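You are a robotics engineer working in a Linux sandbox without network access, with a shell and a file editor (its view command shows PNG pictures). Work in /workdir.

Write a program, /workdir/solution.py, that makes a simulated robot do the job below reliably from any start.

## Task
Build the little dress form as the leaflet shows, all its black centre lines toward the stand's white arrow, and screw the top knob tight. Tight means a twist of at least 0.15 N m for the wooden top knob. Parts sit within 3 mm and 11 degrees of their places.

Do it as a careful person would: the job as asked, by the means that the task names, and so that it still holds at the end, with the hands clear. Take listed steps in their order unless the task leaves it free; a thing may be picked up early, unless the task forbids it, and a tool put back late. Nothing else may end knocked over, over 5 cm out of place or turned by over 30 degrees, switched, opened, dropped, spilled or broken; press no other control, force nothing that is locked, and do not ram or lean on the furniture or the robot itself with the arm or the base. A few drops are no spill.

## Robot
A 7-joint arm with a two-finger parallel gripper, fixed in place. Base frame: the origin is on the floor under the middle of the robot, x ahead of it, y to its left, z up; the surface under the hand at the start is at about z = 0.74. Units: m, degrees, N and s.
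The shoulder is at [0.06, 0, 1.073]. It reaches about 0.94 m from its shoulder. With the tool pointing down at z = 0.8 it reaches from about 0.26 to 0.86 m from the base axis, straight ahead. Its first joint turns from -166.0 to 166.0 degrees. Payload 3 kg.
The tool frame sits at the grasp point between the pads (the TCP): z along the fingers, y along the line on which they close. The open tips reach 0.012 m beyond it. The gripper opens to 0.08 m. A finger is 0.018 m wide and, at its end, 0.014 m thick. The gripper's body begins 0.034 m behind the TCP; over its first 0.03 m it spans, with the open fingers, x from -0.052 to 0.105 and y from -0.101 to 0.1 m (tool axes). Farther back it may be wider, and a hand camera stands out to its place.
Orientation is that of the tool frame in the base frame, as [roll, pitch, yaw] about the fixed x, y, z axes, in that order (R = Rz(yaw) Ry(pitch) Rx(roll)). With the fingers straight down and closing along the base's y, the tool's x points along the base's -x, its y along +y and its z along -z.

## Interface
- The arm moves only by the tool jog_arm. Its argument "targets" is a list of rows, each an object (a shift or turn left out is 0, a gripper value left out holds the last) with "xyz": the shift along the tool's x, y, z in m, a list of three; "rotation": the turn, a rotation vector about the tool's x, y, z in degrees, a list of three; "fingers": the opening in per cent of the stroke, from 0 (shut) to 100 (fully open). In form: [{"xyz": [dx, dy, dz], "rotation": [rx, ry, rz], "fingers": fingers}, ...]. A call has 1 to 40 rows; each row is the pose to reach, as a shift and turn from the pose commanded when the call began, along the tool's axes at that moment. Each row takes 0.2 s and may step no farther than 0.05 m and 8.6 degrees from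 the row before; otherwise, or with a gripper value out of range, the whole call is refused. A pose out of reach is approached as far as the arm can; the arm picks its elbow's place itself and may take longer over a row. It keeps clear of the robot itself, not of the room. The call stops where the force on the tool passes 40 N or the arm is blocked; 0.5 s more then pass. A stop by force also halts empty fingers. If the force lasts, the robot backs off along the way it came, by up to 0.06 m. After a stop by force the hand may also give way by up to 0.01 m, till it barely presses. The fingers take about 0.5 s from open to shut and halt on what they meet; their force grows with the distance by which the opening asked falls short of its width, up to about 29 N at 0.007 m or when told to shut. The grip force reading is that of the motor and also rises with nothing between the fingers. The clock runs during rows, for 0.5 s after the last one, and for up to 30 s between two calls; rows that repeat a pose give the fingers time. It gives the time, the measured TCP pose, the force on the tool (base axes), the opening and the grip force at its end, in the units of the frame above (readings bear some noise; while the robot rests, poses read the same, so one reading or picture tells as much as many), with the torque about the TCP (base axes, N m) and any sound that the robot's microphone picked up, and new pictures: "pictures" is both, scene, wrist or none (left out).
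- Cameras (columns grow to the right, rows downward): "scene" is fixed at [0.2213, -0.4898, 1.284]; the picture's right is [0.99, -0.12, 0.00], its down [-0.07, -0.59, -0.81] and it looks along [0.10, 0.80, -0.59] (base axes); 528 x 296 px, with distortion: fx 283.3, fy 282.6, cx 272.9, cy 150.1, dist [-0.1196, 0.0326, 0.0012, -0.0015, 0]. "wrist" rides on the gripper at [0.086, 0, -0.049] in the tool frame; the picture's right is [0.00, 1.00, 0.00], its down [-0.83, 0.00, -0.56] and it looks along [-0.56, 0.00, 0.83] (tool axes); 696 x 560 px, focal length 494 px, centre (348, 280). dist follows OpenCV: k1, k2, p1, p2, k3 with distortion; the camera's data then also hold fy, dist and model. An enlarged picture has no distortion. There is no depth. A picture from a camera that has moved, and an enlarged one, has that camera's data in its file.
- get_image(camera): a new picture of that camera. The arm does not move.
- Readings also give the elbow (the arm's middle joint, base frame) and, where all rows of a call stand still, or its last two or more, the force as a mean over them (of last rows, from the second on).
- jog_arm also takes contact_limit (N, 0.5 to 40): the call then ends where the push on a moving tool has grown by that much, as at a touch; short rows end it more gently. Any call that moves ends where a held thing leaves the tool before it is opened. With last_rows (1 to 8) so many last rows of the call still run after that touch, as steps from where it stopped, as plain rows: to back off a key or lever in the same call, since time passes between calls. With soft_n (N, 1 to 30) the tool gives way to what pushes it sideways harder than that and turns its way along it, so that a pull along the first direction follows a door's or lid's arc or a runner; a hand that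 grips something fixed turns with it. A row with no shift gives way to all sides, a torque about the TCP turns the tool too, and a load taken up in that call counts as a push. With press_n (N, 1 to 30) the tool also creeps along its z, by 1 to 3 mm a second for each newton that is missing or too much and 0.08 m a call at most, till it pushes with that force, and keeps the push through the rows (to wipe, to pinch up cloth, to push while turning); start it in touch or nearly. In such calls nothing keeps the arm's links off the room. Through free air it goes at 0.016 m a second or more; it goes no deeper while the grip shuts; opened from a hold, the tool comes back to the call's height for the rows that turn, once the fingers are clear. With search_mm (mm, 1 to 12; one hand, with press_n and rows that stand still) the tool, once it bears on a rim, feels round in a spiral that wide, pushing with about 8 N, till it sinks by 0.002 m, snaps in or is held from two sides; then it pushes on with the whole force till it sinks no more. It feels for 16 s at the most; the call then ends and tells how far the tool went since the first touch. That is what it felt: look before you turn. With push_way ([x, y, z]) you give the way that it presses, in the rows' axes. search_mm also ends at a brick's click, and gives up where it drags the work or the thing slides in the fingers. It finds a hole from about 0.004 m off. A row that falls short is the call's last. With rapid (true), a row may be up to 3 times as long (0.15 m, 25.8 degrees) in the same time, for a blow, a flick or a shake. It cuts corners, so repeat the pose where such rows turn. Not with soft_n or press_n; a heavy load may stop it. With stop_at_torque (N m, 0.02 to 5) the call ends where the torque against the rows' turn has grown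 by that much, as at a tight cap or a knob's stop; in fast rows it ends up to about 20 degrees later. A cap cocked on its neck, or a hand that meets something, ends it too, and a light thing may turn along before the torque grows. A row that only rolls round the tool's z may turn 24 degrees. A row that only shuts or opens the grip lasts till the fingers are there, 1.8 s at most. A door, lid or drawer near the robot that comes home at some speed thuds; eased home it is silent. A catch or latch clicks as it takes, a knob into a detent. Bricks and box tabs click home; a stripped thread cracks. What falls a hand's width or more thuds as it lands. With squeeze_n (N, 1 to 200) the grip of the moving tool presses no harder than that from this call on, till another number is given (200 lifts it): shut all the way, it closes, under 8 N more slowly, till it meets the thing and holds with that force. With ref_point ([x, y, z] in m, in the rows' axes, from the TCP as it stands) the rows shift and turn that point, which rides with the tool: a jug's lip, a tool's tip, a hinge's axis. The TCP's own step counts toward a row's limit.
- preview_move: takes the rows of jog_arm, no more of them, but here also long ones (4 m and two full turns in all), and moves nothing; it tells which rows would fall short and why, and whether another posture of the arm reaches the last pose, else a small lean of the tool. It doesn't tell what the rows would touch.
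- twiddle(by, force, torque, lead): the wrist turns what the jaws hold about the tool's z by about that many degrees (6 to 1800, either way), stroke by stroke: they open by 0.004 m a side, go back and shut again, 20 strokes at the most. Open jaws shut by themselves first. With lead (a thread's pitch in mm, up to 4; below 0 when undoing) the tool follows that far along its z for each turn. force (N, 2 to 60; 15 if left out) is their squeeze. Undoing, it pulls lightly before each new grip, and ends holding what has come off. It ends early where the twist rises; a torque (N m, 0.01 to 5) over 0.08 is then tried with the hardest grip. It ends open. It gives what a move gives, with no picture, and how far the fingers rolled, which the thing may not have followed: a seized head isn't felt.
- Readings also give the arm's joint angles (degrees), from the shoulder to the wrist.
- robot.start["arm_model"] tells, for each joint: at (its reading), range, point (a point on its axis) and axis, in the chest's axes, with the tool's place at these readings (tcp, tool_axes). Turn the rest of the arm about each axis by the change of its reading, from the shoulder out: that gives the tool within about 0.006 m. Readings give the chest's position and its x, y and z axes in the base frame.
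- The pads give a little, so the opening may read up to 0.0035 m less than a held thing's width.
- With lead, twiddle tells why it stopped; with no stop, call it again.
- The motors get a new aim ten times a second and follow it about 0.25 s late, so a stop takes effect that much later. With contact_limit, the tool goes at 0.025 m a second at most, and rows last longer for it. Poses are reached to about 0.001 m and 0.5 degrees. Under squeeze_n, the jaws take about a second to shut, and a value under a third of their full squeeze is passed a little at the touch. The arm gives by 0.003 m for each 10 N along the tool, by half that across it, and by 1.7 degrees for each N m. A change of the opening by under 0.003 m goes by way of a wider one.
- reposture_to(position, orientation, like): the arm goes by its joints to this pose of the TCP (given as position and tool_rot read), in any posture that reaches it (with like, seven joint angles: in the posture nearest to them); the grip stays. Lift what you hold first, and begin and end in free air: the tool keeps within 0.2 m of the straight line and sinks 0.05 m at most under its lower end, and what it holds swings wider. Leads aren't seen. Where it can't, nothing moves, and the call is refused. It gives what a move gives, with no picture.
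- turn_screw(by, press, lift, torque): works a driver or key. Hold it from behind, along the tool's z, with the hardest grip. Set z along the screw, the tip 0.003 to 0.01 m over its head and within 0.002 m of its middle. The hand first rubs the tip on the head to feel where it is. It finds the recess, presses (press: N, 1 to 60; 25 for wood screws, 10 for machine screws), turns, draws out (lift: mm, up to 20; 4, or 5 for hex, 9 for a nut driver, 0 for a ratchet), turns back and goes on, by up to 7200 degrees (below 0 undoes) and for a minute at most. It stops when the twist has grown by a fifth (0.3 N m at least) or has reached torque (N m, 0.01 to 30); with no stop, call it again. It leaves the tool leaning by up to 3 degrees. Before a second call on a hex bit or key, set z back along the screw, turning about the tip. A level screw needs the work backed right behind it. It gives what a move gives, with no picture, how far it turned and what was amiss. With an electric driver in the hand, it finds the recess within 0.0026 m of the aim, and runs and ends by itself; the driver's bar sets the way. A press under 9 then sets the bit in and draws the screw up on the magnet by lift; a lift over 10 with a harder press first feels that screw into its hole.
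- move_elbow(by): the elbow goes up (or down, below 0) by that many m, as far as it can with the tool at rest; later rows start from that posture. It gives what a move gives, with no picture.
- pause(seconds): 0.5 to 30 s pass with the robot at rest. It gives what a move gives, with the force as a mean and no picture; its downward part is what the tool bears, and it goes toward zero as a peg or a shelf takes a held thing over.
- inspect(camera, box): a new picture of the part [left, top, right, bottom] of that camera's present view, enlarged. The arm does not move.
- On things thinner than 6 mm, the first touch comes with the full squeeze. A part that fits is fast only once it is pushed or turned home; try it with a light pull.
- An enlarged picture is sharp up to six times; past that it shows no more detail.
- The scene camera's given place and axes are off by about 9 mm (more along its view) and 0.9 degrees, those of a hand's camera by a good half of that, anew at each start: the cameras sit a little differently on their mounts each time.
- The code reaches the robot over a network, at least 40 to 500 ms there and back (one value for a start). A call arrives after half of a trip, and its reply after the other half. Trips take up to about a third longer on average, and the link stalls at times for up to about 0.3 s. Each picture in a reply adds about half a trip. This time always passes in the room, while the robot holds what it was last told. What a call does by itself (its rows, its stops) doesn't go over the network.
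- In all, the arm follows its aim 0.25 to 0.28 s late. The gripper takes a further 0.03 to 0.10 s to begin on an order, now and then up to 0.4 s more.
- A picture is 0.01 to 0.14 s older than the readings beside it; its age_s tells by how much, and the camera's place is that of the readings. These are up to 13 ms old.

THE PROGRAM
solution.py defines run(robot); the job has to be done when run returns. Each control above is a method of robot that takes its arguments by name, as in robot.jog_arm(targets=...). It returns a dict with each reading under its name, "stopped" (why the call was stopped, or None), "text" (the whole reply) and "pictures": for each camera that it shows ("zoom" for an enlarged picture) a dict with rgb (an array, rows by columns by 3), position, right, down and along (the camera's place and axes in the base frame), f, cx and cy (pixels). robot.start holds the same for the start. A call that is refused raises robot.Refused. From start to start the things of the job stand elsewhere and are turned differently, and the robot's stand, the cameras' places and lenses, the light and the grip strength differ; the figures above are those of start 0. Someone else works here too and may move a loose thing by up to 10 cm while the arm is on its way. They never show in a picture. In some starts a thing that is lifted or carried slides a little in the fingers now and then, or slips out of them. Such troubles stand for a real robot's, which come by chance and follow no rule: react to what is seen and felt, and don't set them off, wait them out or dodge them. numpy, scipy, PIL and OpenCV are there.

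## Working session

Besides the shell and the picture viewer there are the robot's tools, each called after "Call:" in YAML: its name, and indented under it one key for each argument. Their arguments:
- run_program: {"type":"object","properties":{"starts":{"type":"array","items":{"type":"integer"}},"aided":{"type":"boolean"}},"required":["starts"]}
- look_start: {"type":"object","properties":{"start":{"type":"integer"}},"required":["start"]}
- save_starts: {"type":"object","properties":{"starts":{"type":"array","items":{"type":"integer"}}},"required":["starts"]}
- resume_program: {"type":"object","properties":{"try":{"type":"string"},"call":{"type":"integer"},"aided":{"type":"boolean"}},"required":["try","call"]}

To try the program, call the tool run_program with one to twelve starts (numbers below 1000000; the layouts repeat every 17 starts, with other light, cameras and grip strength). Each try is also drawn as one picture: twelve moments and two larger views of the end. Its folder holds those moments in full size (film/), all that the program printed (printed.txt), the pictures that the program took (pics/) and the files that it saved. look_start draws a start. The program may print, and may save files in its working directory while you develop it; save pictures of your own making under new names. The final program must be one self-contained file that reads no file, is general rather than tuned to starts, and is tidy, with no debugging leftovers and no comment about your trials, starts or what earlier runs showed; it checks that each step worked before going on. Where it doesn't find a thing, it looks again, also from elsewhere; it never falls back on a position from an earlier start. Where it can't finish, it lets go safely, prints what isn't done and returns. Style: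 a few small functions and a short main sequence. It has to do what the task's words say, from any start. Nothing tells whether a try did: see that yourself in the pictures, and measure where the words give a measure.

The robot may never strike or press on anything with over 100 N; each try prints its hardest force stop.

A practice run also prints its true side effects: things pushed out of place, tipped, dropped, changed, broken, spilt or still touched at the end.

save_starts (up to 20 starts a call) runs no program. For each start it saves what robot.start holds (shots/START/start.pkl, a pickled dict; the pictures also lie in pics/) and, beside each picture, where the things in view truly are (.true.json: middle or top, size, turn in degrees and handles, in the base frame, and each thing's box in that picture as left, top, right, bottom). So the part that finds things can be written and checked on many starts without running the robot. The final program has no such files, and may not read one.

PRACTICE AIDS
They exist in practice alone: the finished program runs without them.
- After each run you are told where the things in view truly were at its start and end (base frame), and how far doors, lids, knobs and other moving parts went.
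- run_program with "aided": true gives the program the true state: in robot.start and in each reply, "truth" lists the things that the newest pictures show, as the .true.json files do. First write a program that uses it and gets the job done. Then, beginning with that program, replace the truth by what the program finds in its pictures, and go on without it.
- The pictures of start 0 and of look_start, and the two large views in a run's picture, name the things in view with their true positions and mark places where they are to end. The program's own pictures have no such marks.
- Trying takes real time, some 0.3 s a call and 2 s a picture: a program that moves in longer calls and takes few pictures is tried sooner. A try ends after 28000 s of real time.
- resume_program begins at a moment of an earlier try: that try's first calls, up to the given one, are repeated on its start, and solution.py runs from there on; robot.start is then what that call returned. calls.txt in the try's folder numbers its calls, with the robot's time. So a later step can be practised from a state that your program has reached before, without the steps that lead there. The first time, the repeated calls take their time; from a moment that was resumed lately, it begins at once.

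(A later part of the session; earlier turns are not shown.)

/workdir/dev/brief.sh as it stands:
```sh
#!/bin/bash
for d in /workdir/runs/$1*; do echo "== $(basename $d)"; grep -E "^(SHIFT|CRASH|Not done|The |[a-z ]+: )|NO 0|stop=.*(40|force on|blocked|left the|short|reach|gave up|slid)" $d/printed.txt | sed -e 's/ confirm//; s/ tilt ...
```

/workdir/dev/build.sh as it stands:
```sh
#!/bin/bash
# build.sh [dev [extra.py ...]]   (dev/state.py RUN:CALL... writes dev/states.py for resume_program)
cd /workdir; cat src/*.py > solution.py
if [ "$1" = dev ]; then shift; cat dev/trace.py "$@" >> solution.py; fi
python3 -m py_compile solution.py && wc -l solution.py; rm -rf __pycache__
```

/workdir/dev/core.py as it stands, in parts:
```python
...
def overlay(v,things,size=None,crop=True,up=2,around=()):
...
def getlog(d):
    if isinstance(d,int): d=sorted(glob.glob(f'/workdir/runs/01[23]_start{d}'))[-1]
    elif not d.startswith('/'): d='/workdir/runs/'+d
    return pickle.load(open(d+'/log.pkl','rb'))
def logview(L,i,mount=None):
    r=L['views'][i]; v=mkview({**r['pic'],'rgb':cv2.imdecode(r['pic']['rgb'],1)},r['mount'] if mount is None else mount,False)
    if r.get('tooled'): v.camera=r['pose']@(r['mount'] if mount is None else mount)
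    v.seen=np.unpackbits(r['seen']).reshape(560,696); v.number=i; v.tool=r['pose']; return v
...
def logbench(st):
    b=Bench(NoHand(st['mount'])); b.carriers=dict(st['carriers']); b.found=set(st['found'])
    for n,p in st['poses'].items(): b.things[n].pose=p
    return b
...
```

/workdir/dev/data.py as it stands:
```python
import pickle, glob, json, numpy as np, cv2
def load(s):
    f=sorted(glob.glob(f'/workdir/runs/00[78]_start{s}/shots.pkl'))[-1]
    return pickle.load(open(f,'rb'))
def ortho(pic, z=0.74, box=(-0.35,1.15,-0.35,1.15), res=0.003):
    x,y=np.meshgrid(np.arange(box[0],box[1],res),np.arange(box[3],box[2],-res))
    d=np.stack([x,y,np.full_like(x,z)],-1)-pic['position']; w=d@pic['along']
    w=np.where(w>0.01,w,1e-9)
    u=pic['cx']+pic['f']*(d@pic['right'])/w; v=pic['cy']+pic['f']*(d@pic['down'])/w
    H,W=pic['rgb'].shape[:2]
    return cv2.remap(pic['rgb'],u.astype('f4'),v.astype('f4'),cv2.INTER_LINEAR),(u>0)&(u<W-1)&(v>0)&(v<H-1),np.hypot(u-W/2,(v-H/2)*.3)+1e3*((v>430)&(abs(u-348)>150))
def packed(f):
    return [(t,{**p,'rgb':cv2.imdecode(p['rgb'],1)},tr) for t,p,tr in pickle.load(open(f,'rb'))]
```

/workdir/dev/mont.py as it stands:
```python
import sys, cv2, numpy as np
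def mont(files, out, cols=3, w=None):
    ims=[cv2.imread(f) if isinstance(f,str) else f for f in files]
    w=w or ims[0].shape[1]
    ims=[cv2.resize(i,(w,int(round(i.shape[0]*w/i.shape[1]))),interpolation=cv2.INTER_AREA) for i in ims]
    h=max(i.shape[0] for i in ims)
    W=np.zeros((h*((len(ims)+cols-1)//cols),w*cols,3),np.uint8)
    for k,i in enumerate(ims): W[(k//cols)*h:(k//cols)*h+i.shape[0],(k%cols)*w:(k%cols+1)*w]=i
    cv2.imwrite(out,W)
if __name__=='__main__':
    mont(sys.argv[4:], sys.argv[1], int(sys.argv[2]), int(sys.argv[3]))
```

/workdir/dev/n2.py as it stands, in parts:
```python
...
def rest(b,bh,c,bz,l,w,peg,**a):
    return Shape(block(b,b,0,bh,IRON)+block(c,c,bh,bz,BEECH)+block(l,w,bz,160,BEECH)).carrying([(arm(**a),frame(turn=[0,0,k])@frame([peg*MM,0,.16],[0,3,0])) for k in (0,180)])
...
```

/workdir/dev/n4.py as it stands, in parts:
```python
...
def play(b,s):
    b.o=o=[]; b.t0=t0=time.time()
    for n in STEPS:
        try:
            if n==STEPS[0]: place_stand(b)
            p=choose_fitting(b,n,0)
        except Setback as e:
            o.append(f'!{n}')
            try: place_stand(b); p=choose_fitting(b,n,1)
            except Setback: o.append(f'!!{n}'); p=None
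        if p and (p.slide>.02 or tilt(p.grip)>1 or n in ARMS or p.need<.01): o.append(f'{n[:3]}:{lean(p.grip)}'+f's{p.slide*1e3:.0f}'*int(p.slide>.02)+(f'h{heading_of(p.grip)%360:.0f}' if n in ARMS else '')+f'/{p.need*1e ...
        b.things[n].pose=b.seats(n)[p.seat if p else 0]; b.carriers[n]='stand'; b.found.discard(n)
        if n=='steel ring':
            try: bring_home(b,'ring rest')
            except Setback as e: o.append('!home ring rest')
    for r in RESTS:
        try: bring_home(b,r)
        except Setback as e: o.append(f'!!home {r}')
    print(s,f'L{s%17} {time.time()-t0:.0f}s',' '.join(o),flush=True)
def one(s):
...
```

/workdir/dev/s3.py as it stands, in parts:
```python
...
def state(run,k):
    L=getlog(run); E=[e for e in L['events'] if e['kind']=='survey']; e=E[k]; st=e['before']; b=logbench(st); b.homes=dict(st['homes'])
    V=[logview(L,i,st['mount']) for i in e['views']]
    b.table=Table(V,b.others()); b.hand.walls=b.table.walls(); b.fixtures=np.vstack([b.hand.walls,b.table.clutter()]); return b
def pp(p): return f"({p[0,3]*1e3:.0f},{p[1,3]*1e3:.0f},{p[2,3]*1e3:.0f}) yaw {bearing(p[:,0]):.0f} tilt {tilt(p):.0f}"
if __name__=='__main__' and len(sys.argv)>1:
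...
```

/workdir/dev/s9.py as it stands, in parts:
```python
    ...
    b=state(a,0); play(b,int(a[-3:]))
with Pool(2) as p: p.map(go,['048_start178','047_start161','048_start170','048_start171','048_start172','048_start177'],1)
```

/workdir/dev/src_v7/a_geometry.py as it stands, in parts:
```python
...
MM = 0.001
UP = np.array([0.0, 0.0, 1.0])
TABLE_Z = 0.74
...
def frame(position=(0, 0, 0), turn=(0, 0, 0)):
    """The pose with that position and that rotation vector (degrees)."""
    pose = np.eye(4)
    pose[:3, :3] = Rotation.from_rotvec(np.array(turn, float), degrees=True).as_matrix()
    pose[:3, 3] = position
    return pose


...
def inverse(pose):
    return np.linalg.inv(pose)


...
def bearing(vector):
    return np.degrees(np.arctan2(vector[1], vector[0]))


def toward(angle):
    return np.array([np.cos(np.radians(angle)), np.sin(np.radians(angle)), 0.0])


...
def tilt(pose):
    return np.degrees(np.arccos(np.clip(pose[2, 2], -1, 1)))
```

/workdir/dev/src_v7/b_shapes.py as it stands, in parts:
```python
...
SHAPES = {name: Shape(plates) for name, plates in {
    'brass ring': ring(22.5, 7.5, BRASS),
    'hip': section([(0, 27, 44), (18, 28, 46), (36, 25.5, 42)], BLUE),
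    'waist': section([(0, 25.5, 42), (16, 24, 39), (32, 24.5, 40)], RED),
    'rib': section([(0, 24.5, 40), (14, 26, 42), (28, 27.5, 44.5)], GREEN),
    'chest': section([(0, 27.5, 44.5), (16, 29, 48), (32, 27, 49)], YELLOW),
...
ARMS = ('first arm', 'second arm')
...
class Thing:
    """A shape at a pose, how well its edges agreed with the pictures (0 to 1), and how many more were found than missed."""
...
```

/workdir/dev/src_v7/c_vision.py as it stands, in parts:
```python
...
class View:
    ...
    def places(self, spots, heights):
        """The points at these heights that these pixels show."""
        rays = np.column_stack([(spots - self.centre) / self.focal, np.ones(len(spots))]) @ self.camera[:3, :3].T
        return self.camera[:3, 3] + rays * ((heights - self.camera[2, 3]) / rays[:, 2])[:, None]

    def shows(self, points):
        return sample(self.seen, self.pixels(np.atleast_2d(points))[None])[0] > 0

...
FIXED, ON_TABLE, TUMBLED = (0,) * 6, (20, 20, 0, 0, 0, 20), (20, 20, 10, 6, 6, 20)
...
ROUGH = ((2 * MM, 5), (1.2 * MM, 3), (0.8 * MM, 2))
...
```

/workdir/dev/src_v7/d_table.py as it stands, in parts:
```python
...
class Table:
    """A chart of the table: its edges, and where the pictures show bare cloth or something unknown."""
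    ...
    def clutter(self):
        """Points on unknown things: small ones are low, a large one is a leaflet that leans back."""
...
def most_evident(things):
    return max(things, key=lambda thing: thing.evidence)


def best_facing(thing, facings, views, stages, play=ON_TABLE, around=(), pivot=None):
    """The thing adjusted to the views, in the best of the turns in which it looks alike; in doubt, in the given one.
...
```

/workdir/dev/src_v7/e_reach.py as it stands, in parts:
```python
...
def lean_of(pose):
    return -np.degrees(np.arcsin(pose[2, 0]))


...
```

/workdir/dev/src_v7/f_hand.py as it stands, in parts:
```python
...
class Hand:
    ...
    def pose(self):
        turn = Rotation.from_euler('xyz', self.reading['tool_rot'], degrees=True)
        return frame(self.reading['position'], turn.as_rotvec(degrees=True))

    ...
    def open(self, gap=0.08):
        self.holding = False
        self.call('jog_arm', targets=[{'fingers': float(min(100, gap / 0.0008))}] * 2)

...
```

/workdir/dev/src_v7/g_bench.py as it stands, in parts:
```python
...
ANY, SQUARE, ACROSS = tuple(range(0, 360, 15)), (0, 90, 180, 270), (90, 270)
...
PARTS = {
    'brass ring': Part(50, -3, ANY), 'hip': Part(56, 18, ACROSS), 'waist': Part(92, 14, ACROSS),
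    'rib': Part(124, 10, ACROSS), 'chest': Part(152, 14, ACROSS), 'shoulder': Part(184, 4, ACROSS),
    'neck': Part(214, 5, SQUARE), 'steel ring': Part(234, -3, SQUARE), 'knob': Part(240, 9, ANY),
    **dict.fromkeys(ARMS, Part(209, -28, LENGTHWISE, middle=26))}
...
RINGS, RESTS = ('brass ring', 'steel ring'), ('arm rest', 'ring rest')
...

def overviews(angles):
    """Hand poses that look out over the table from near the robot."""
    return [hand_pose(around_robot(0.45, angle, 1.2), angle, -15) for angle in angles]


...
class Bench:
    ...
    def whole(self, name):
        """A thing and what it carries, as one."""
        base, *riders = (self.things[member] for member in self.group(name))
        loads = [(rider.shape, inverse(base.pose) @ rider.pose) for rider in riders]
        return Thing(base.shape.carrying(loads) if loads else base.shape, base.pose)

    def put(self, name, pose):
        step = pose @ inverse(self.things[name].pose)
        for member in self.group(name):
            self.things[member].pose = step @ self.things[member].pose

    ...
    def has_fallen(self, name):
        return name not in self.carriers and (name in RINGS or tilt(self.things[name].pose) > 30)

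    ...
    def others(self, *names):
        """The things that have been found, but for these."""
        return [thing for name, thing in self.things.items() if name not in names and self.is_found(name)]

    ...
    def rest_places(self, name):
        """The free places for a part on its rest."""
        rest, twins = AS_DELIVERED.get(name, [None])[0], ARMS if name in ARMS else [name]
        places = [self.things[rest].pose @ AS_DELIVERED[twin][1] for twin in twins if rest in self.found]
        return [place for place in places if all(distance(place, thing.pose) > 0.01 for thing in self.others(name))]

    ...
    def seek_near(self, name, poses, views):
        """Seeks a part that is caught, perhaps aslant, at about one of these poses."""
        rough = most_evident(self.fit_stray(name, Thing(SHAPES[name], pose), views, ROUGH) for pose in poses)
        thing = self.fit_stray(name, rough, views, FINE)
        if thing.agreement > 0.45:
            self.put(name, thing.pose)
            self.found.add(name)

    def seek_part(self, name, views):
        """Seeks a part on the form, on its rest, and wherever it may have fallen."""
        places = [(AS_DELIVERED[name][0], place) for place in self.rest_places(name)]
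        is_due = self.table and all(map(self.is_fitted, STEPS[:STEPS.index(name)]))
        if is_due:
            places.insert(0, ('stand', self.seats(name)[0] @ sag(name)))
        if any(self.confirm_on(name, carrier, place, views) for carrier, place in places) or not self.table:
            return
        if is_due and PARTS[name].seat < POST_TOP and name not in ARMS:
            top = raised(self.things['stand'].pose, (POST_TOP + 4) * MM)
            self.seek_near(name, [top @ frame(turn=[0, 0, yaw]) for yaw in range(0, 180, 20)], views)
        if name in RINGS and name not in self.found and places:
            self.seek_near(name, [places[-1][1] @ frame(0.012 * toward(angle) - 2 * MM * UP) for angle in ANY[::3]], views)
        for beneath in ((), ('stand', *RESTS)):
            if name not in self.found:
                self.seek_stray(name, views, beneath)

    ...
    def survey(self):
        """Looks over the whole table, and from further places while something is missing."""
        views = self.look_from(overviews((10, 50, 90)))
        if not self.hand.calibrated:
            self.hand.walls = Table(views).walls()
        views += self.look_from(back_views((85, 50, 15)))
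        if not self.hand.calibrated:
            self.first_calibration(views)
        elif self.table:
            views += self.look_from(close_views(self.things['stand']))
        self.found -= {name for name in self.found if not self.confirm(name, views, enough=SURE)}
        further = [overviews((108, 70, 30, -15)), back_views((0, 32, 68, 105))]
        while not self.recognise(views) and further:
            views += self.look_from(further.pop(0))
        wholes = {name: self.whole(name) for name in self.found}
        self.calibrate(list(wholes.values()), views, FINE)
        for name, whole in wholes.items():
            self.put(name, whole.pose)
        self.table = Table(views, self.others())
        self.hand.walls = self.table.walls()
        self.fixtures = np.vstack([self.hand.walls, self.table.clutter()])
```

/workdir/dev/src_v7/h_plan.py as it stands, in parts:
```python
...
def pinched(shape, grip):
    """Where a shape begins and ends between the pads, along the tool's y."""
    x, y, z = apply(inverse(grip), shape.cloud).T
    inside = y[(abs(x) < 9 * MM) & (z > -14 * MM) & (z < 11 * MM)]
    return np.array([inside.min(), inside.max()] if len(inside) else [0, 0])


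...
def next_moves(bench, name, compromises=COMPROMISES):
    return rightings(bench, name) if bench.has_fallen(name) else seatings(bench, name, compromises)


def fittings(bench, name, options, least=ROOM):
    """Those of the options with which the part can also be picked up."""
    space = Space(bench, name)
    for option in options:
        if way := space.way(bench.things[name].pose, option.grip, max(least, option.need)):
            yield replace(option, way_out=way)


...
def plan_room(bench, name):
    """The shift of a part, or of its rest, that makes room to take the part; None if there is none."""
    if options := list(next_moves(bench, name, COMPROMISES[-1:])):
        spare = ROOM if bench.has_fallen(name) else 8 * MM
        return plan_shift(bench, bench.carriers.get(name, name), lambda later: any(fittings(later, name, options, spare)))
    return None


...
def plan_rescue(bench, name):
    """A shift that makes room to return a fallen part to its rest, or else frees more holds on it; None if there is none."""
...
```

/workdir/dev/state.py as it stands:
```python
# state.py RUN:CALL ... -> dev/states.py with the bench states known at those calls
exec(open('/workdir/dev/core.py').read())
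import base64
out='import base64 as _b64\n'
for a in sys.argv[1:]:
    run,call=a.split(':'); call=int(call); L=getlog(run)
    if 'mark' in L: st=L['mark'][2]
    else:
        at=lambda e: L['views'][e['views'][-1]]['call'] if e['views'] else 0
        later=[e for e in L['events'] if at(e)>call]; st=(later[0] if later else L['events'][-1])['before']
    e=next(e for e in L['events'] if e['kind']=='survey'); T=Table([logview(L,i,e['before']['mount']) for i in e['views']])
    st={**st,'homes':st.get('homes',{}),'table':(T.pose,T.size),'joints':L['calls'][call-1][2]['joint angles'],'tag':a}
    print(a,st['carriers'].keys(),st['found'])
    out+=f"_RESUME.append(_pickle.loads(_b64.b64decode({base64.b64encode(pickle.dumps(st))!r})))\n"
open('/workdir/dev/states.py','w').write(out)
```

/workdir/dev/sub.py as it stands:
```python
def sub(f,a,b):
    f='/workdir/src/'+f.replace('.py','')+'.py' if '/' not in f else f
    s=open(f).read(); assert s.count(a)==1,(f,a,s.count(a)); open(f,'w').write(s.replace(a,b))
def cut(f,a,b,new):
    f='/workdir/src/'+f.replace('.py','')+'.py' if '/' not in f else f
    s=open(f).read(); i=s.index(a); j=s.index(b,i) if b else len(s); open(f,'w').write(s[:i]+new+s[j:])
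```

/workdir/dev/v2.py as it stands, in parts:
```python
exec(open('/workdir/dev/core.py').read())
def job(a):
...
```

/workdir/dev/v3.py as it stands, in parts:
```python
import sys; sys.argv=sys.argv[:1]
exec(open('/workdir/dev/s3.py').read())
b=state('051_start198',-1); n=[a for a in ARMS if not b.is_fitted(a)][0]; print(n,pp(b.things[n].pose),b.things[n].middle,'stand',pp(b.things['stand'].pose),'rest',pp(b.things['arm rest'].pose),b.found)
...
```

```bash
cd /workdir/dev; cat > e60.py <<'E'
exec(open('sub.py').read())
sub('g_bench','''def overviews(angles):''','''def rolled(pose, angles):
    """The poses of an arm that is rolled about its shaft."""
    shaft = frame([PARTS['first arm'].middle * MM, 0, 0])
    return [pose @ shaft @ frame(turn=[0, 0, angle]) @ inverse(shaft) for angle in angles]


def askew(name, place):
    """Poses in which a ring or an arm may be caught beside its place on the rest."""
    return rolled(place, ANY[::3]) if name in ARMS else [place @ frame(0.012 * toward(angle) - 2 * MM * UP) for angle in ANY[::3]]


def overviews(angles):''')
sub('g_bench','''        if name in RINGS and name not in self.found and places:
            self.seek_near(name, [places[-1][1] @ frame(0.012 * toward(angle) - 2 * MM * UP) for angle in ANY[::3]], views)
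''','''        for place in self.rest_places(name):
            if name not in self.found:
                self.seek_near(name, askew(name, place), views)
''')
sub('g_bench','''    def seek_part(self, name, views):''','''    def find_hook(self, name, views):
        """Rolls a stray arm about its shaft to where the views show its hook."""
        poses = [pose for pose in rolled(self.things[name].pose, range(0, 360, 5)) if pose[2, 3] > TABLE_Z + 2 * MM]
        options = (best_facing(Thing(SHAPES[name], pose), [0], views, ROUGH[-1:], FIXED, self.others(name)) for pose in poses)
        self.put(name, most_evident(options).pose)

    def seek_part(self, name, views):''')
sub('g_bench','''            self.put(name, whole.pose)
        self.table''','''            self.put(name, whole.pose)
            if name in ARMS:
                self.find_hook(name, views)
        self.table''')
E
python3 e60.py; cd ..; cat > dev/v4.py <<'E'
exec(open('/workdir/dev/core.py').read())
def pp(p): return f"({p[0,3]*1e3:.0f},{p[1,3]*1e3:.0f},{p[2,3]*1e3:.0f}) yaw {bearing(p[:,0]):.0f} tilt {tilt(p):.0f}"
def job(a):
    run,k=a; L=getlog(run); e=L['events'][k]; b=logbench(e['before']); V=[logview(L,i,e['before']['mount']) for i in e['views']]; out=[]
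    for n in ARMS:
        if n in b.carriers: continue
        t0=time.time(); was=b.things[n].pose; s=f'{run} e{k} {n} {len(V)} '
        if n not in b.found:
            for place in b.rest_places(n):
                if n not in b.found: b.seek_near(n,askew(n,place),V)
            if n not in b.found: print(s,'not found',flush=True); continue
        b.find_hook(n,V); t=b.things[n]; print(s,pp(was),'->',pp(t.pose),f'{time.time()-t0:.0f}s',flush=True)
        W=sorted([v for v in V if v.shows([t.middle]).all()],key=lambda v:np.linalg.norm(v.camera[:3,3]-t.middle))[:1]
        for v in W:
            im=overlay(v,[t],300,around=b.others(n)); cv2.putText(im,f'{run[-3:]} e{k}',(5,15),0,.5,(255,255,255)); out.append(im)
    return out
jobs=[]
for run in ['051_start%d'%s for s in (188,191,192,195,198,199,200,203)]+['047_start161','047_start163']:
    L=getlog(run); ks=[k for k,e in enumerate(L['events']) if e['kind']=='survey' and any(n not in e['before']['carriers'] for n in ARMS)]
    jobs+=[(run,k) for k in ks[:1 if run[-3:] in('188','192','191','195','198') else 4]]
with Pool(2) as p: ims=sum(p.map(job,jobs,1),[])
mont(ims,'m.png',6)
E
time python3 dev/v4.py
```

```text
051_start188 e150 second arm 12  (711,-1,778) yaw 174 tilt 88 -> (691,3,775) yaw -16 tilt 88 3s
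051_start191 e96 second arm 11  (276,420,745) yaw 133 tilt 88 -> (277,419,752) yaw 133 tilt 88 5s
051_start192 e130 second arm 12  (810,128,750) yaw -153 tilt 87 -> (781,114,779) yaw 18 tilt 87 3s
051_start195 e148 second arm 12  (637,112,746) yaw 135 tilt 88 -> (637,112,746) yaw 135 tilt 88 6s
051_start198 e144 second arm 19  (423,451,758) yaw 57 tilt 88 -> (449,490,768) yaw -125 tilt 88 9s
051_start199 e103 second arm 10  (281,398,746) yaw 7 tilt 88 -> (281,398,748) yaw 7 tilt 88 5s
051_start199 e115 second arm 7  (281,398,746) yaw 7 tilt 88 -> (280,398,748) yaw 7 tilt 88 4s
051_start199 e121 second arm 7  (219,384,746) yaw 52 tilt 88 -> (219,384,748) yaw 52 tilt 88 4s
051_start200 e105 second arm 7  (846,272,743) yaw -140 tilt 88 -> (846,272,757) yaw -139 tilt 88 1s
051_start200 e111 second arm 7  (629,280,743) yaw -50 tilt 88 -> (630,278,761) yaw -49 tilt 88 1s
051_start199 e132 second arm 10  (208,377,747) yaw 46 tilt 88 -> (208,377,747) yaw 46 tilt 88 5s
051_start200 e134 second arm 13  (662,448,900) yaw -55 tilt 2 -> (651,436,902) yaw -27 tilt 10 8s
051_start200 e169 second arm 13  (662,448,900) yaw -55 tilt 2 -> (650,436,902) yaw -26 tilt 10 8s
051_start203 e109 second arm 9  (506,382,747) yaw -134 tilt 88 -> (507,383,756) yaw -135 tilt 88 3s
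051_start203 e97 second arm 12  (506,382,747) yaw -134 tilt 88 -> (506,382,747) yaw -134 tilt 88 7s
051_start203 e115 second arm 9  (483,38,747) yaw 0 tilt 88 -> (483,38,747) yaw 0 tilt 88 2s
051_start203 e126 second arm 12  (495,26,746) yaw 5 tilt 88 -> (501,27,771) yaw 2 tilt 88 3s
047_start161 e233 second arm 12  (766,17,741) yaw 168 tilt 88 -> (726,26,771) yaw -13 tilt 88 3s
047_start161 e245 second arm 12  (814,42,745) yaw -179 tilt 88 -> (814,42,745) yaw -179 tilt 88 3s
047_start163 e145 second arm 12  (498,324,754) yaw 90 tilt 88 -> (499,324,758) yaw 91 tilt 88 5s
047_start163 e151 second arm 9  (498,367,754) yaw 44 tilt 88 -> (498,367,760) yaw 44 tilt 88 3s
047_start163 e162 second arm 12  (590,249,746) yaw 42 tilt 88 -> (589,249,748) yaw 42 tilt 88 4s
047_start163 e168 second arm 9  (590,249,746) yaw 43 tilt 88 -> (590,249,746) yaw 43 tilt 88 3s
real	0m56.597s
user	1m44.040s
sys	0m3.946s
```

View /workdir/m.png

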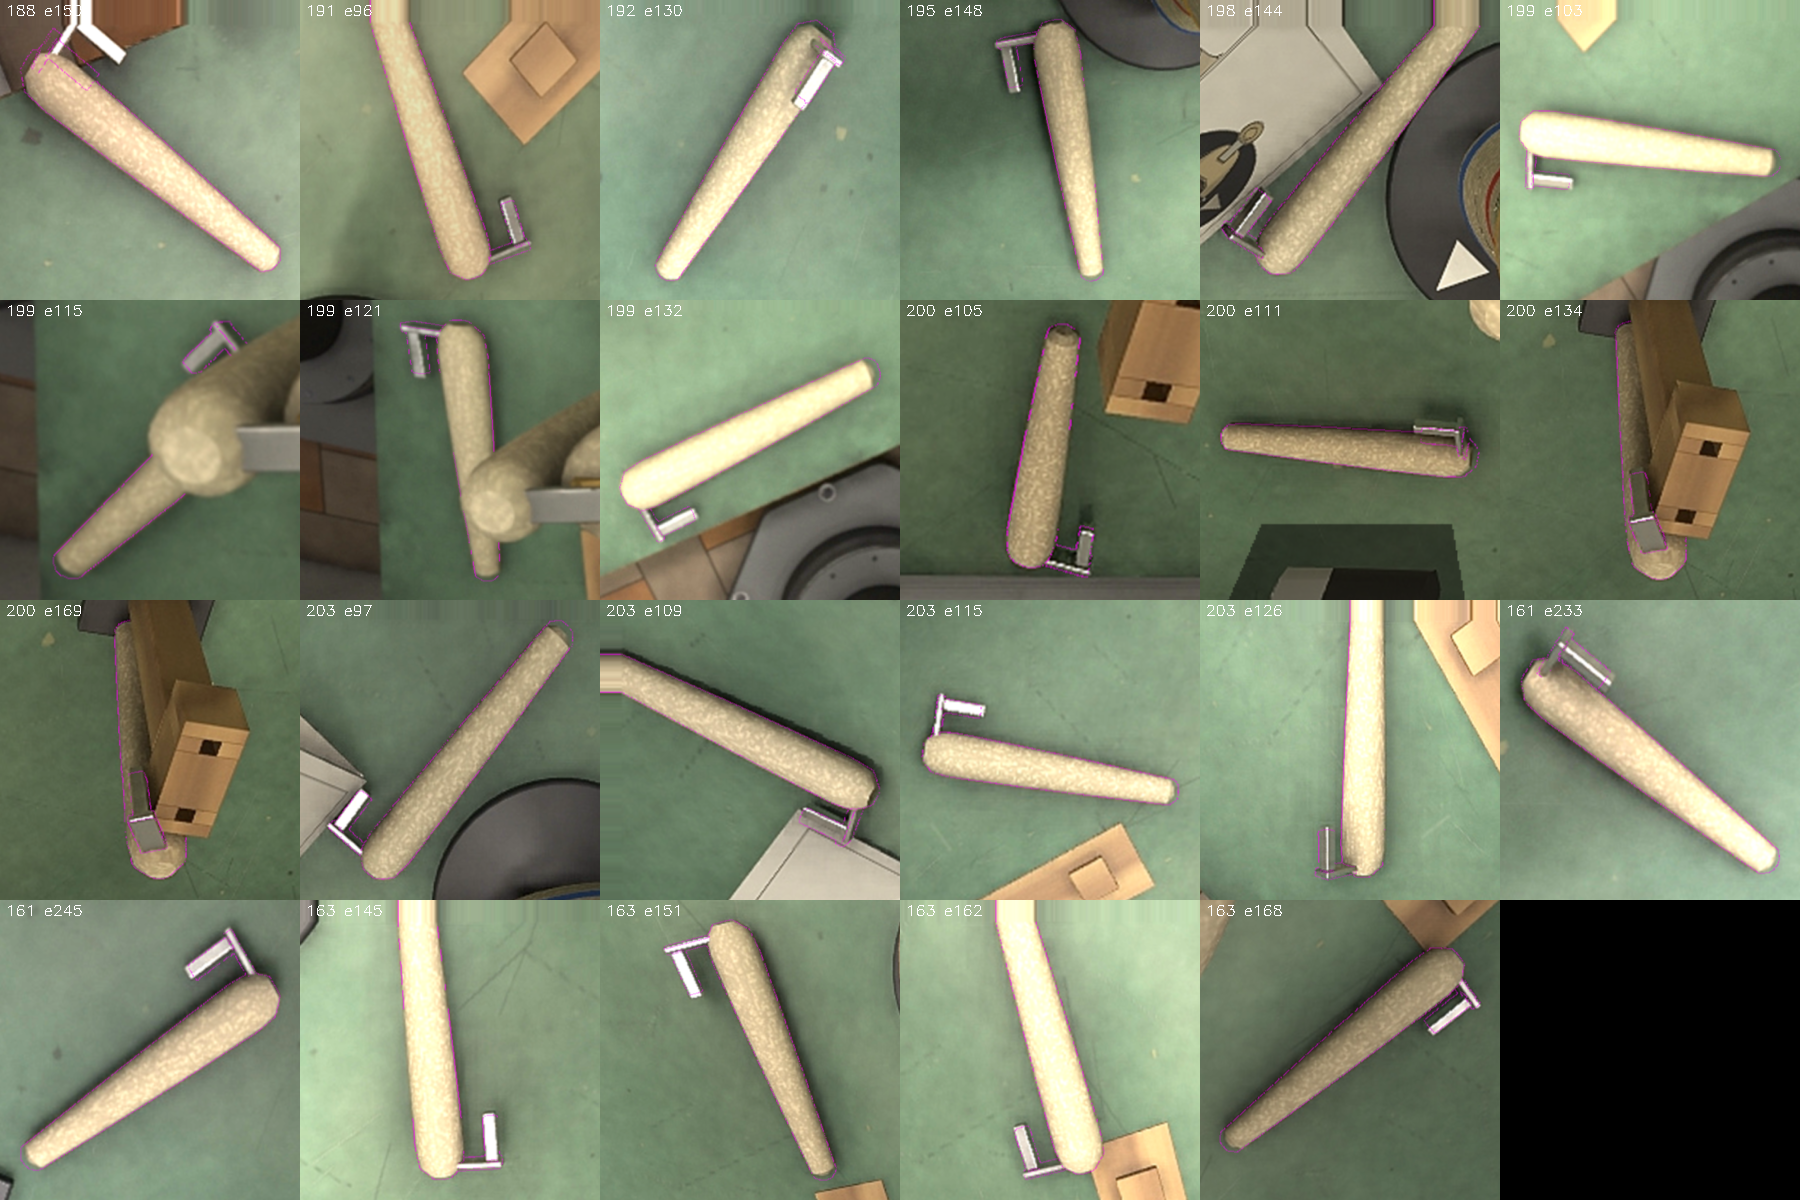

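```bash
cd /workdir; cat > dev/v5.py <<'E'
import sys; sys.argv=sys.argv[:1]
exec(open('/workdir/dev/s3.py').read())
def job(a):
    run,k=a; L=getlog(run); ks=[i for i,e in enumerate(L['events']) if e['kind']=='survey']; b=state(run,ks.index(k)); e=L['events'][k]
    V=[logview(L,i,e['before']['mount']) for i in e['views']]; n='second arm'; t0=time.time()
    if n not in b.found:
        for place in b.rest_places(n): b.seek_near(n,askew(n,place),V)
        b.table=Table(V,b.others()); b.fixtures=np.vstack([b.hand.walls,b.table.clutter()])
    b.find_hook(n,V); t=b.things[n]
    R=list(next_moves(b,n)); F=list(fittings(b,n,R))
    s=f'{run} e{k} {pp(t.pose)} hook elev {np.degrees(np.arcsin(-t.pose[2,0])):.0f} moves {[(round(lean_of(t.pose@r.grip)),round(1e3*np.ptp(pinched(t.shape,r.grip)))) for r in R[:7]]} fit {len(F)}'
    if not F:
        sh=plan_room(b,n) or (plan_rescue(b,n) if b.has_fallen(n) else None); s+=f' shift {sh and (sh.name,pp(sh.place))}'
    print(s,f'{time.time()-t0:.0f}s',flush=True)
with Pool(2) as p: p.map(job,[('051_start192',130),('051_start200',111),('051_start200',134),('051_start203',126),('051_start203',109),('047_start161',233),('047_start163',151),('051_start188',156),('051_start191',96),('051_start199',121)],1)
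E
time python3 dev/v5.py
```

```text
051_start200 e111 (630,278,761) yaw -49 tilt 88 hook elev 26 moves [(-40, 40), (-45, 40)] fit 1 1s
051_start192 e130 (781,114,779) yaw 18 tilt 87 hook elev 75 moves [(-40, 23), (-45, 23), (-35, 24), (-50, 23), (-30, 23), (-25, 23)] fit 0 shift ('second arm', '(715,183,779) yaw -117 tilt 87') 5s
051_start203 e126 (501,27,771) yaw 2 tilt 88 hook elev 44 moves [(-40, 37), (-45, 35), (-35, 37), (27, 37)] fit 4 4s
051_start203 e109 (507,383,756) yaw -135 tilt 88 hook elev 5 moves [(-45, 42)] fit 0 shift ('second arm', '(485,38,756) yaw -0 tilt 88') 21s
047_start161 e233 (726,26,771) yaw -13 tilt 88 hook elev 46 moves [(-40, 36), (-45, 35), (-35, 36), (-30, 37), (27, 36), (-25, 36)] fit 6 4s
047_start163 e151 (498,367,760) yaw 44 tilt 88 hook elev 14 moves [(-40, 42), (-45, 42), (-35, 42), (-30, 42)] fit 4 4s
051_start188 e156 (727,94,749) yaw -147 tilt 88 hook elev -9 moves [(-40, 42), (-45, 42), (-35, 42)] fit 3 2s
051_start191 e96 (277,419,752) yaw 133 tilt 88 hook elev -2 moves [(-40, 42), (-45, 42), (-35, 42), (-30, 42)] fit 0 shift ('arm rest', '(516,539,740) yaw -166 tilt 0') 38s
051_start199 e121 (219,384,748) yaw 52 tilt 88 hook elev -13 moves [(-45, 42)] fit 1 4s
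051_start200 e134 (651,436,902) yaw -27 tilt 10 hook elev 10 moves [(-38, 24), (-37, 24)] fit 0 shift None 263s
real	4m26.280s
user	5m45.079s
sys	0m1.196s
```

```bash
cd /workdir; sed -n 228,236p runs/051_start192/printed.txt | cut -c1-200; sed -n 596,612p runs/051_start192/calls.txt | cut -c1-120
```

```text
    #599 t=1585 jog_arm {'contact_limit': 4} p=[777.8, 300.4, 887.1] F=[0.5, -0.7, -0.2] M=[-0.01, 0.02, -0.01] gap=0.0402 j7=-125.6  stop=
    #601 t=1588 jog_arm {} p=[778.1, 300.0, 883.9] F=[0.1, -0.1, -0.4] M=[0.03, -0.02, 0.03] gap=0.0227 j7=-125.8  stop=
FORCED SLIP
    #603 t=1592 jog_arm {} p=[708.1, 241.0, 1189.1] F=[0.1, 0.3, -0.1] M=[-0.01, 0.01, 0.0] gap=0.0319 j7=-124.4 thud, thud stop=
    #604 t=1594 jog_arm {} p=[708.2, 240.7, 1189.3] F=[0.1, -0.5, 0.1] M=[0.03, 0.02, 0.02] gap=0.0 j7=-124.4  stop=
second arm: it slipped out of the fingers
  e121 #633 confirm stand v[114, 115, 116] ok 0.63 (496.1,478.8,740.0) yaw 161.4 tilt 0.0 step [-0.2 -0.   0. ] [ 0.   0.  -0.1] | err [ 0.1 -0.2] dz 0.0 dyaw -0.6 ttilt 0
  e122 #633 confirm arm rest v[114, 115, 116] ok 0.76 (745.2,326.1,740.0) yaw 142.0 tilt 0.0 step [-0.7 -0.2  0. ] [ 0.   0.  -0.6] | err [0.2 0.1] dz 0.0 dyaw -180.0 ttilt 0
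  e123 #633 confirm ring rest v[114, 115, 116] ok 0.81 (620.0,270.0,740.0) yaw -16.9 tilt 0.0 step [0.1 0.1 0. ] [ 0.   0.  -0.1] | err [0. 0.] dz 0.0 dyaw 0.1 ttilt 0
596 1579.5 s jog_arm
597 1581.5 s jog_arm
598 1582.6 s jog_arm
599 1585.2 s jog_arm
600 1586.5 s jog_arm
601 1587.7 s jog_arm
602 1589.0 s jog_arm
603 1592.5 s jog_arm
604 1593.8 s jog_arm
605 1595.1 s jog_arm
606 1596.8 s jog_arm
607 1599.9 s jog_arm
608 1602.9 s jog_arm
609 1604.4 s jog_arm
610 1607.7 s jog_arm
611 1609.2 s jog_arm
612 1612.3 s jog_arm
```

```bash
cd /workdir; python3 dev/state.py 051_start192:607 051_start188:625 2>&1 | cut -c1-300; sed -n 248,252p runs/051_start188/printed.txt | cut -c1-120; dev/build.sh dev dev/states.py
```

```text
051_start192:607 dict_keys(['brass ring', 'hip', 'waist', 'rib', 'chest', 'shoulder', 'neck', 'steel ring', 'knob', 'first arm']) {'ring rest', 'arm rest', 'stand'}
051_start188:625 dict_keys(['brass ring', 'hip', 'waist', 'rib', 'chest', 'shoulder', 'neck', 'steel ring', 'knob', 'first arm']) {'ring rest', 'arm rest', 'stand'}
    #623 t=1477 jog_arm {} p=[829.0, 180.7, 884.1] F=[1.2, -0.1, 0.9] M=[0.02, -0.04, 0.01] gap=0.0225 j7=-104.2  stop=
FORCED SLIP
    #625 t=1482 jog_arm {} p=[754.5, 142.1, 1191.5] F=[-0.7, 0.3, -0.8] M=[0.01, 0.01, 0.02] gap=0.0325 j7=-101.6 thud, 
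    #626 t=1483 jog_arm {} p=[754.5, 142.1, 1191.5] F=[-0.6, -0.5, 0.2] M=[-0.01, 0.03, -0.01] gap=0.0 j7=-101.6  stop=
second arm: it slipped out of the fingers
1951 solution.py
```

Call:
resume_program:
  try: "051_start192"
  call: 607
  aided: true

```text
start 192: the program ran to its end; ended at 2339 s after 330 calls; force stops 0; side effects: none; picture: runs/052_start192/film.png
truly, at the start (base frame, m): form stand middle [0.496, 0.479, 0.864], turned -108.0 degrees; brass seat ring middle [0.589, 0.28, 0.751], turned 163.0 degrees; hip section middle [0.275, 0.435, 0.758], turned 70.0 degrees; waist section middle [0.688, 0.45, 0.756], turned 73.0 degrees; rib section middle [0.269, 0.626, 0.754], turned 74.0 degrees; chest section middle [0.714, 0.122, 0.756], turned 144.0 degrees; shoulder section middle [0.397, 0.649, 0.755], turned -38.0 degrees; neck section middle [0.141, 0.61, 0.75], turned -27.0 degrees; steel neck ring middle [0.656, 0.259, 0.751], turned 163.0 degrees; padded arm middle [0.829, 0.343, 0.835], turned -18.0 degrees; padded arm middle [0.77, 0.363, 0.835], turned 162.0 degrees; wooden top knob middle [0.252, 0.784, 0.755], turned 35.0 degrees; ring rest middle [0.62, 0.27, 0.744], turned -17.0 degrees
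truly, at the end (base frame, m): form stand middle [0.495, 0.481, 0.864], turned -106.0 degrees; hip section middle [0.495, 0.482, 0.814], turned -106.0 degrees; waist section middle [0.495, 0.482, 0.848], turned -106.0 degrees; rib section middle [0.494, 0.481, 0.878], turned -107.0 degrees; chest section middle [0.494, 0.482, 0.908], turned -106.0 degrees; shoulder section middle [0.495, 0.482, 0.938], turned -106.0 degrees; neck section middle [0.495, 0.481, 0.963], turned -108.0 degrees; steel neck ring middle [0.494, 0.481, 0.976], turned -19.0 degrees; padded arm middle [0.51, 0.537, 0.884], turned 74.0 degrees; padded arm middle [0.479, 0.426, 0.884], turned -106.0 degrees; wooden top knob middle [0.495, 0.481, 0.995], turned -76.0 degrees; dress form leaflet middle [0.489, 0.798, 0.873], turned -42.0 degrees; ring rest middle [0.62, 0.27, 0.744], turned -17.0 degrees; arm rest middle [0.779, 0.344, 0.82], turned -18.0 degrees
```

```bash
cd /workdir; W=190 dev/brief.sh 052 | head -50; grep -E "FIT|jog_arm \{\} " runs/052_start192/printed.txt | cut -c1-170
```

```text
== 052_start192
 e4 #28 second arm v[6, 7, 8] NO 0.08 (509.9,519.9,953.7) yaw 70.9 tilt 2.2 step [-0. -0.1 4.7] [ 0. -0. -0.5] | err [ 36.5 108.2] dz 4.7 dyaw 179.9 ttilt 2
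 e6 #28 second arm v[6, 7, 8] NO 0.22 (731.7,336.7,900.0) yaw 147.4 tilt 2.3 step [-0.1 0. 0. ] [0. 0.1 5.4] | err [-34.3 170. ] dz 120.0 dyaw 128.4 ttilt 88
 e8 #28 second arm v[6, 7, 8] NO 0.09 (758.5,315.8,900.0) yaw -37.8 tilt 2.2 step [0. 0. 0.] [0. 0. 0.4] | err [ 15.6 133.2] dz 120.0 dyaw -56.8 ttilt 88
SHIFT second arm (781.1,114.1,778.5) yaw 17.9 tilt 87.6 -> (715.5,182.5,778.5) yaw -117.1 tilt 87.6 lift 0.012 lean 88
SHIFTED (717.1,184.2,777.9) yaw -114.4 tilt 87.6
second arm: it had fallen over and has been turned
 e23 #229 second arm v[32, 33, 34] NO 0.08 (510.0,519.9,953.2) yaw 70.7 tilt 2.2 step [-0. -0.1 4.2] [ 0. 0. -0.5] | err [ 36.7 108.2] dz 4.2 dyaw 179.7 ttilt 2
SHIFT arm rest (743.9,326.3,740.0) yaw 140.5 -> (780.0,343.5,740.0) yaw 161.9 tilt 0.0 lift 0.012 lean 8
SHIFTED (778.7,343.4,740.0) yaw 161.8
The dress form is built.
    #63 t=1774 jog_arm {} p=[762.1, 163.6, 755.2] F=[0.4, -0.9, 0.6] M=[0.01, 0.02, 0.01] gap=0.0205 j7=-107.9  stop=
FIT second arm lean 53 heading -19 need 0.005 slide 0 RIGHT -35 -> 53 (731.7,336.5,920.0) yaw 141.9 tilt 0.0
    #113 t=1890 jog_arm {} p=[711.5, 177.6, 758.0] F=[-0.6, -0.8, -0.1] M=[-0.01, -0.03, -0.02] gap=0.0215 j7=-86.2  stop=
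    #189 t=1995 jog_arm {} p=[682.8, 343.2, 1191.1] F=[-0.9, -1.3, 0.4] M=[0.05, -0.04, -0.02] gap=0.0 j7=-100.9  stop=
FIT second arm lean 15 heading -180 need 0.008 slide 0
    #242 t=2121 jog_arm {} p=[710.5, 353.5, 885.0] F=[-0.6, -0.7, 0.0] M=[-0.01, 0.02, -0.04] gap=0.023 j7=79.8  stop=
    #293 t=2252 jog_arm {} p=[744.0, 326.3, 895.5] F=[-0.2, -0.3, 0.0] M=[0.02, -0.06, 0.0] gap=0.0239 j7=-113.1  stop=
```

```bash
cd /workdir; rm -rf dev/src_v8; cp -r src dev/src_v8; dev/build.sh; python3 -c "import solution; print(solution.run)"; rm -rf __pycache__; awk 'length>135' solution.py; grep -nE "pickle|truth|open\('|_LOG|#" solution.py | cut -c1-140
```

```text
1857 solution.py
<function run at 0x7f83691b4b80>
27:# ---------------------------------------------------------------- poses (4 x 4 matrices)
82:# ---------------------------------------------------------------- what the things look like
83:# Sizes are in mm; a thing's x points to its front and its z up from its foot.
84:# A paint is two tones (see `tones`), relative to the table cloth: as it looks dull and in glare.
85:# Its last number tells how steep the painted wall is, from 0 to 1.
231:# ---------------------------------------------------------------- fitting shapes to pictures
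426:# ---------------------------------------------------------------- the table and what stands on it
579:# ---------------------------------------------------------------- where the arm can go
713:# ---------------------------------------------------------------- moving the hand and taking pictures
846:# ---------------------------------------------------------------- the parts, and what is known of the bench
1166:# ---------------------------------------------------------------- choosing grips and ways
1496:# ---------------------------------------------------------------- handling the things
```

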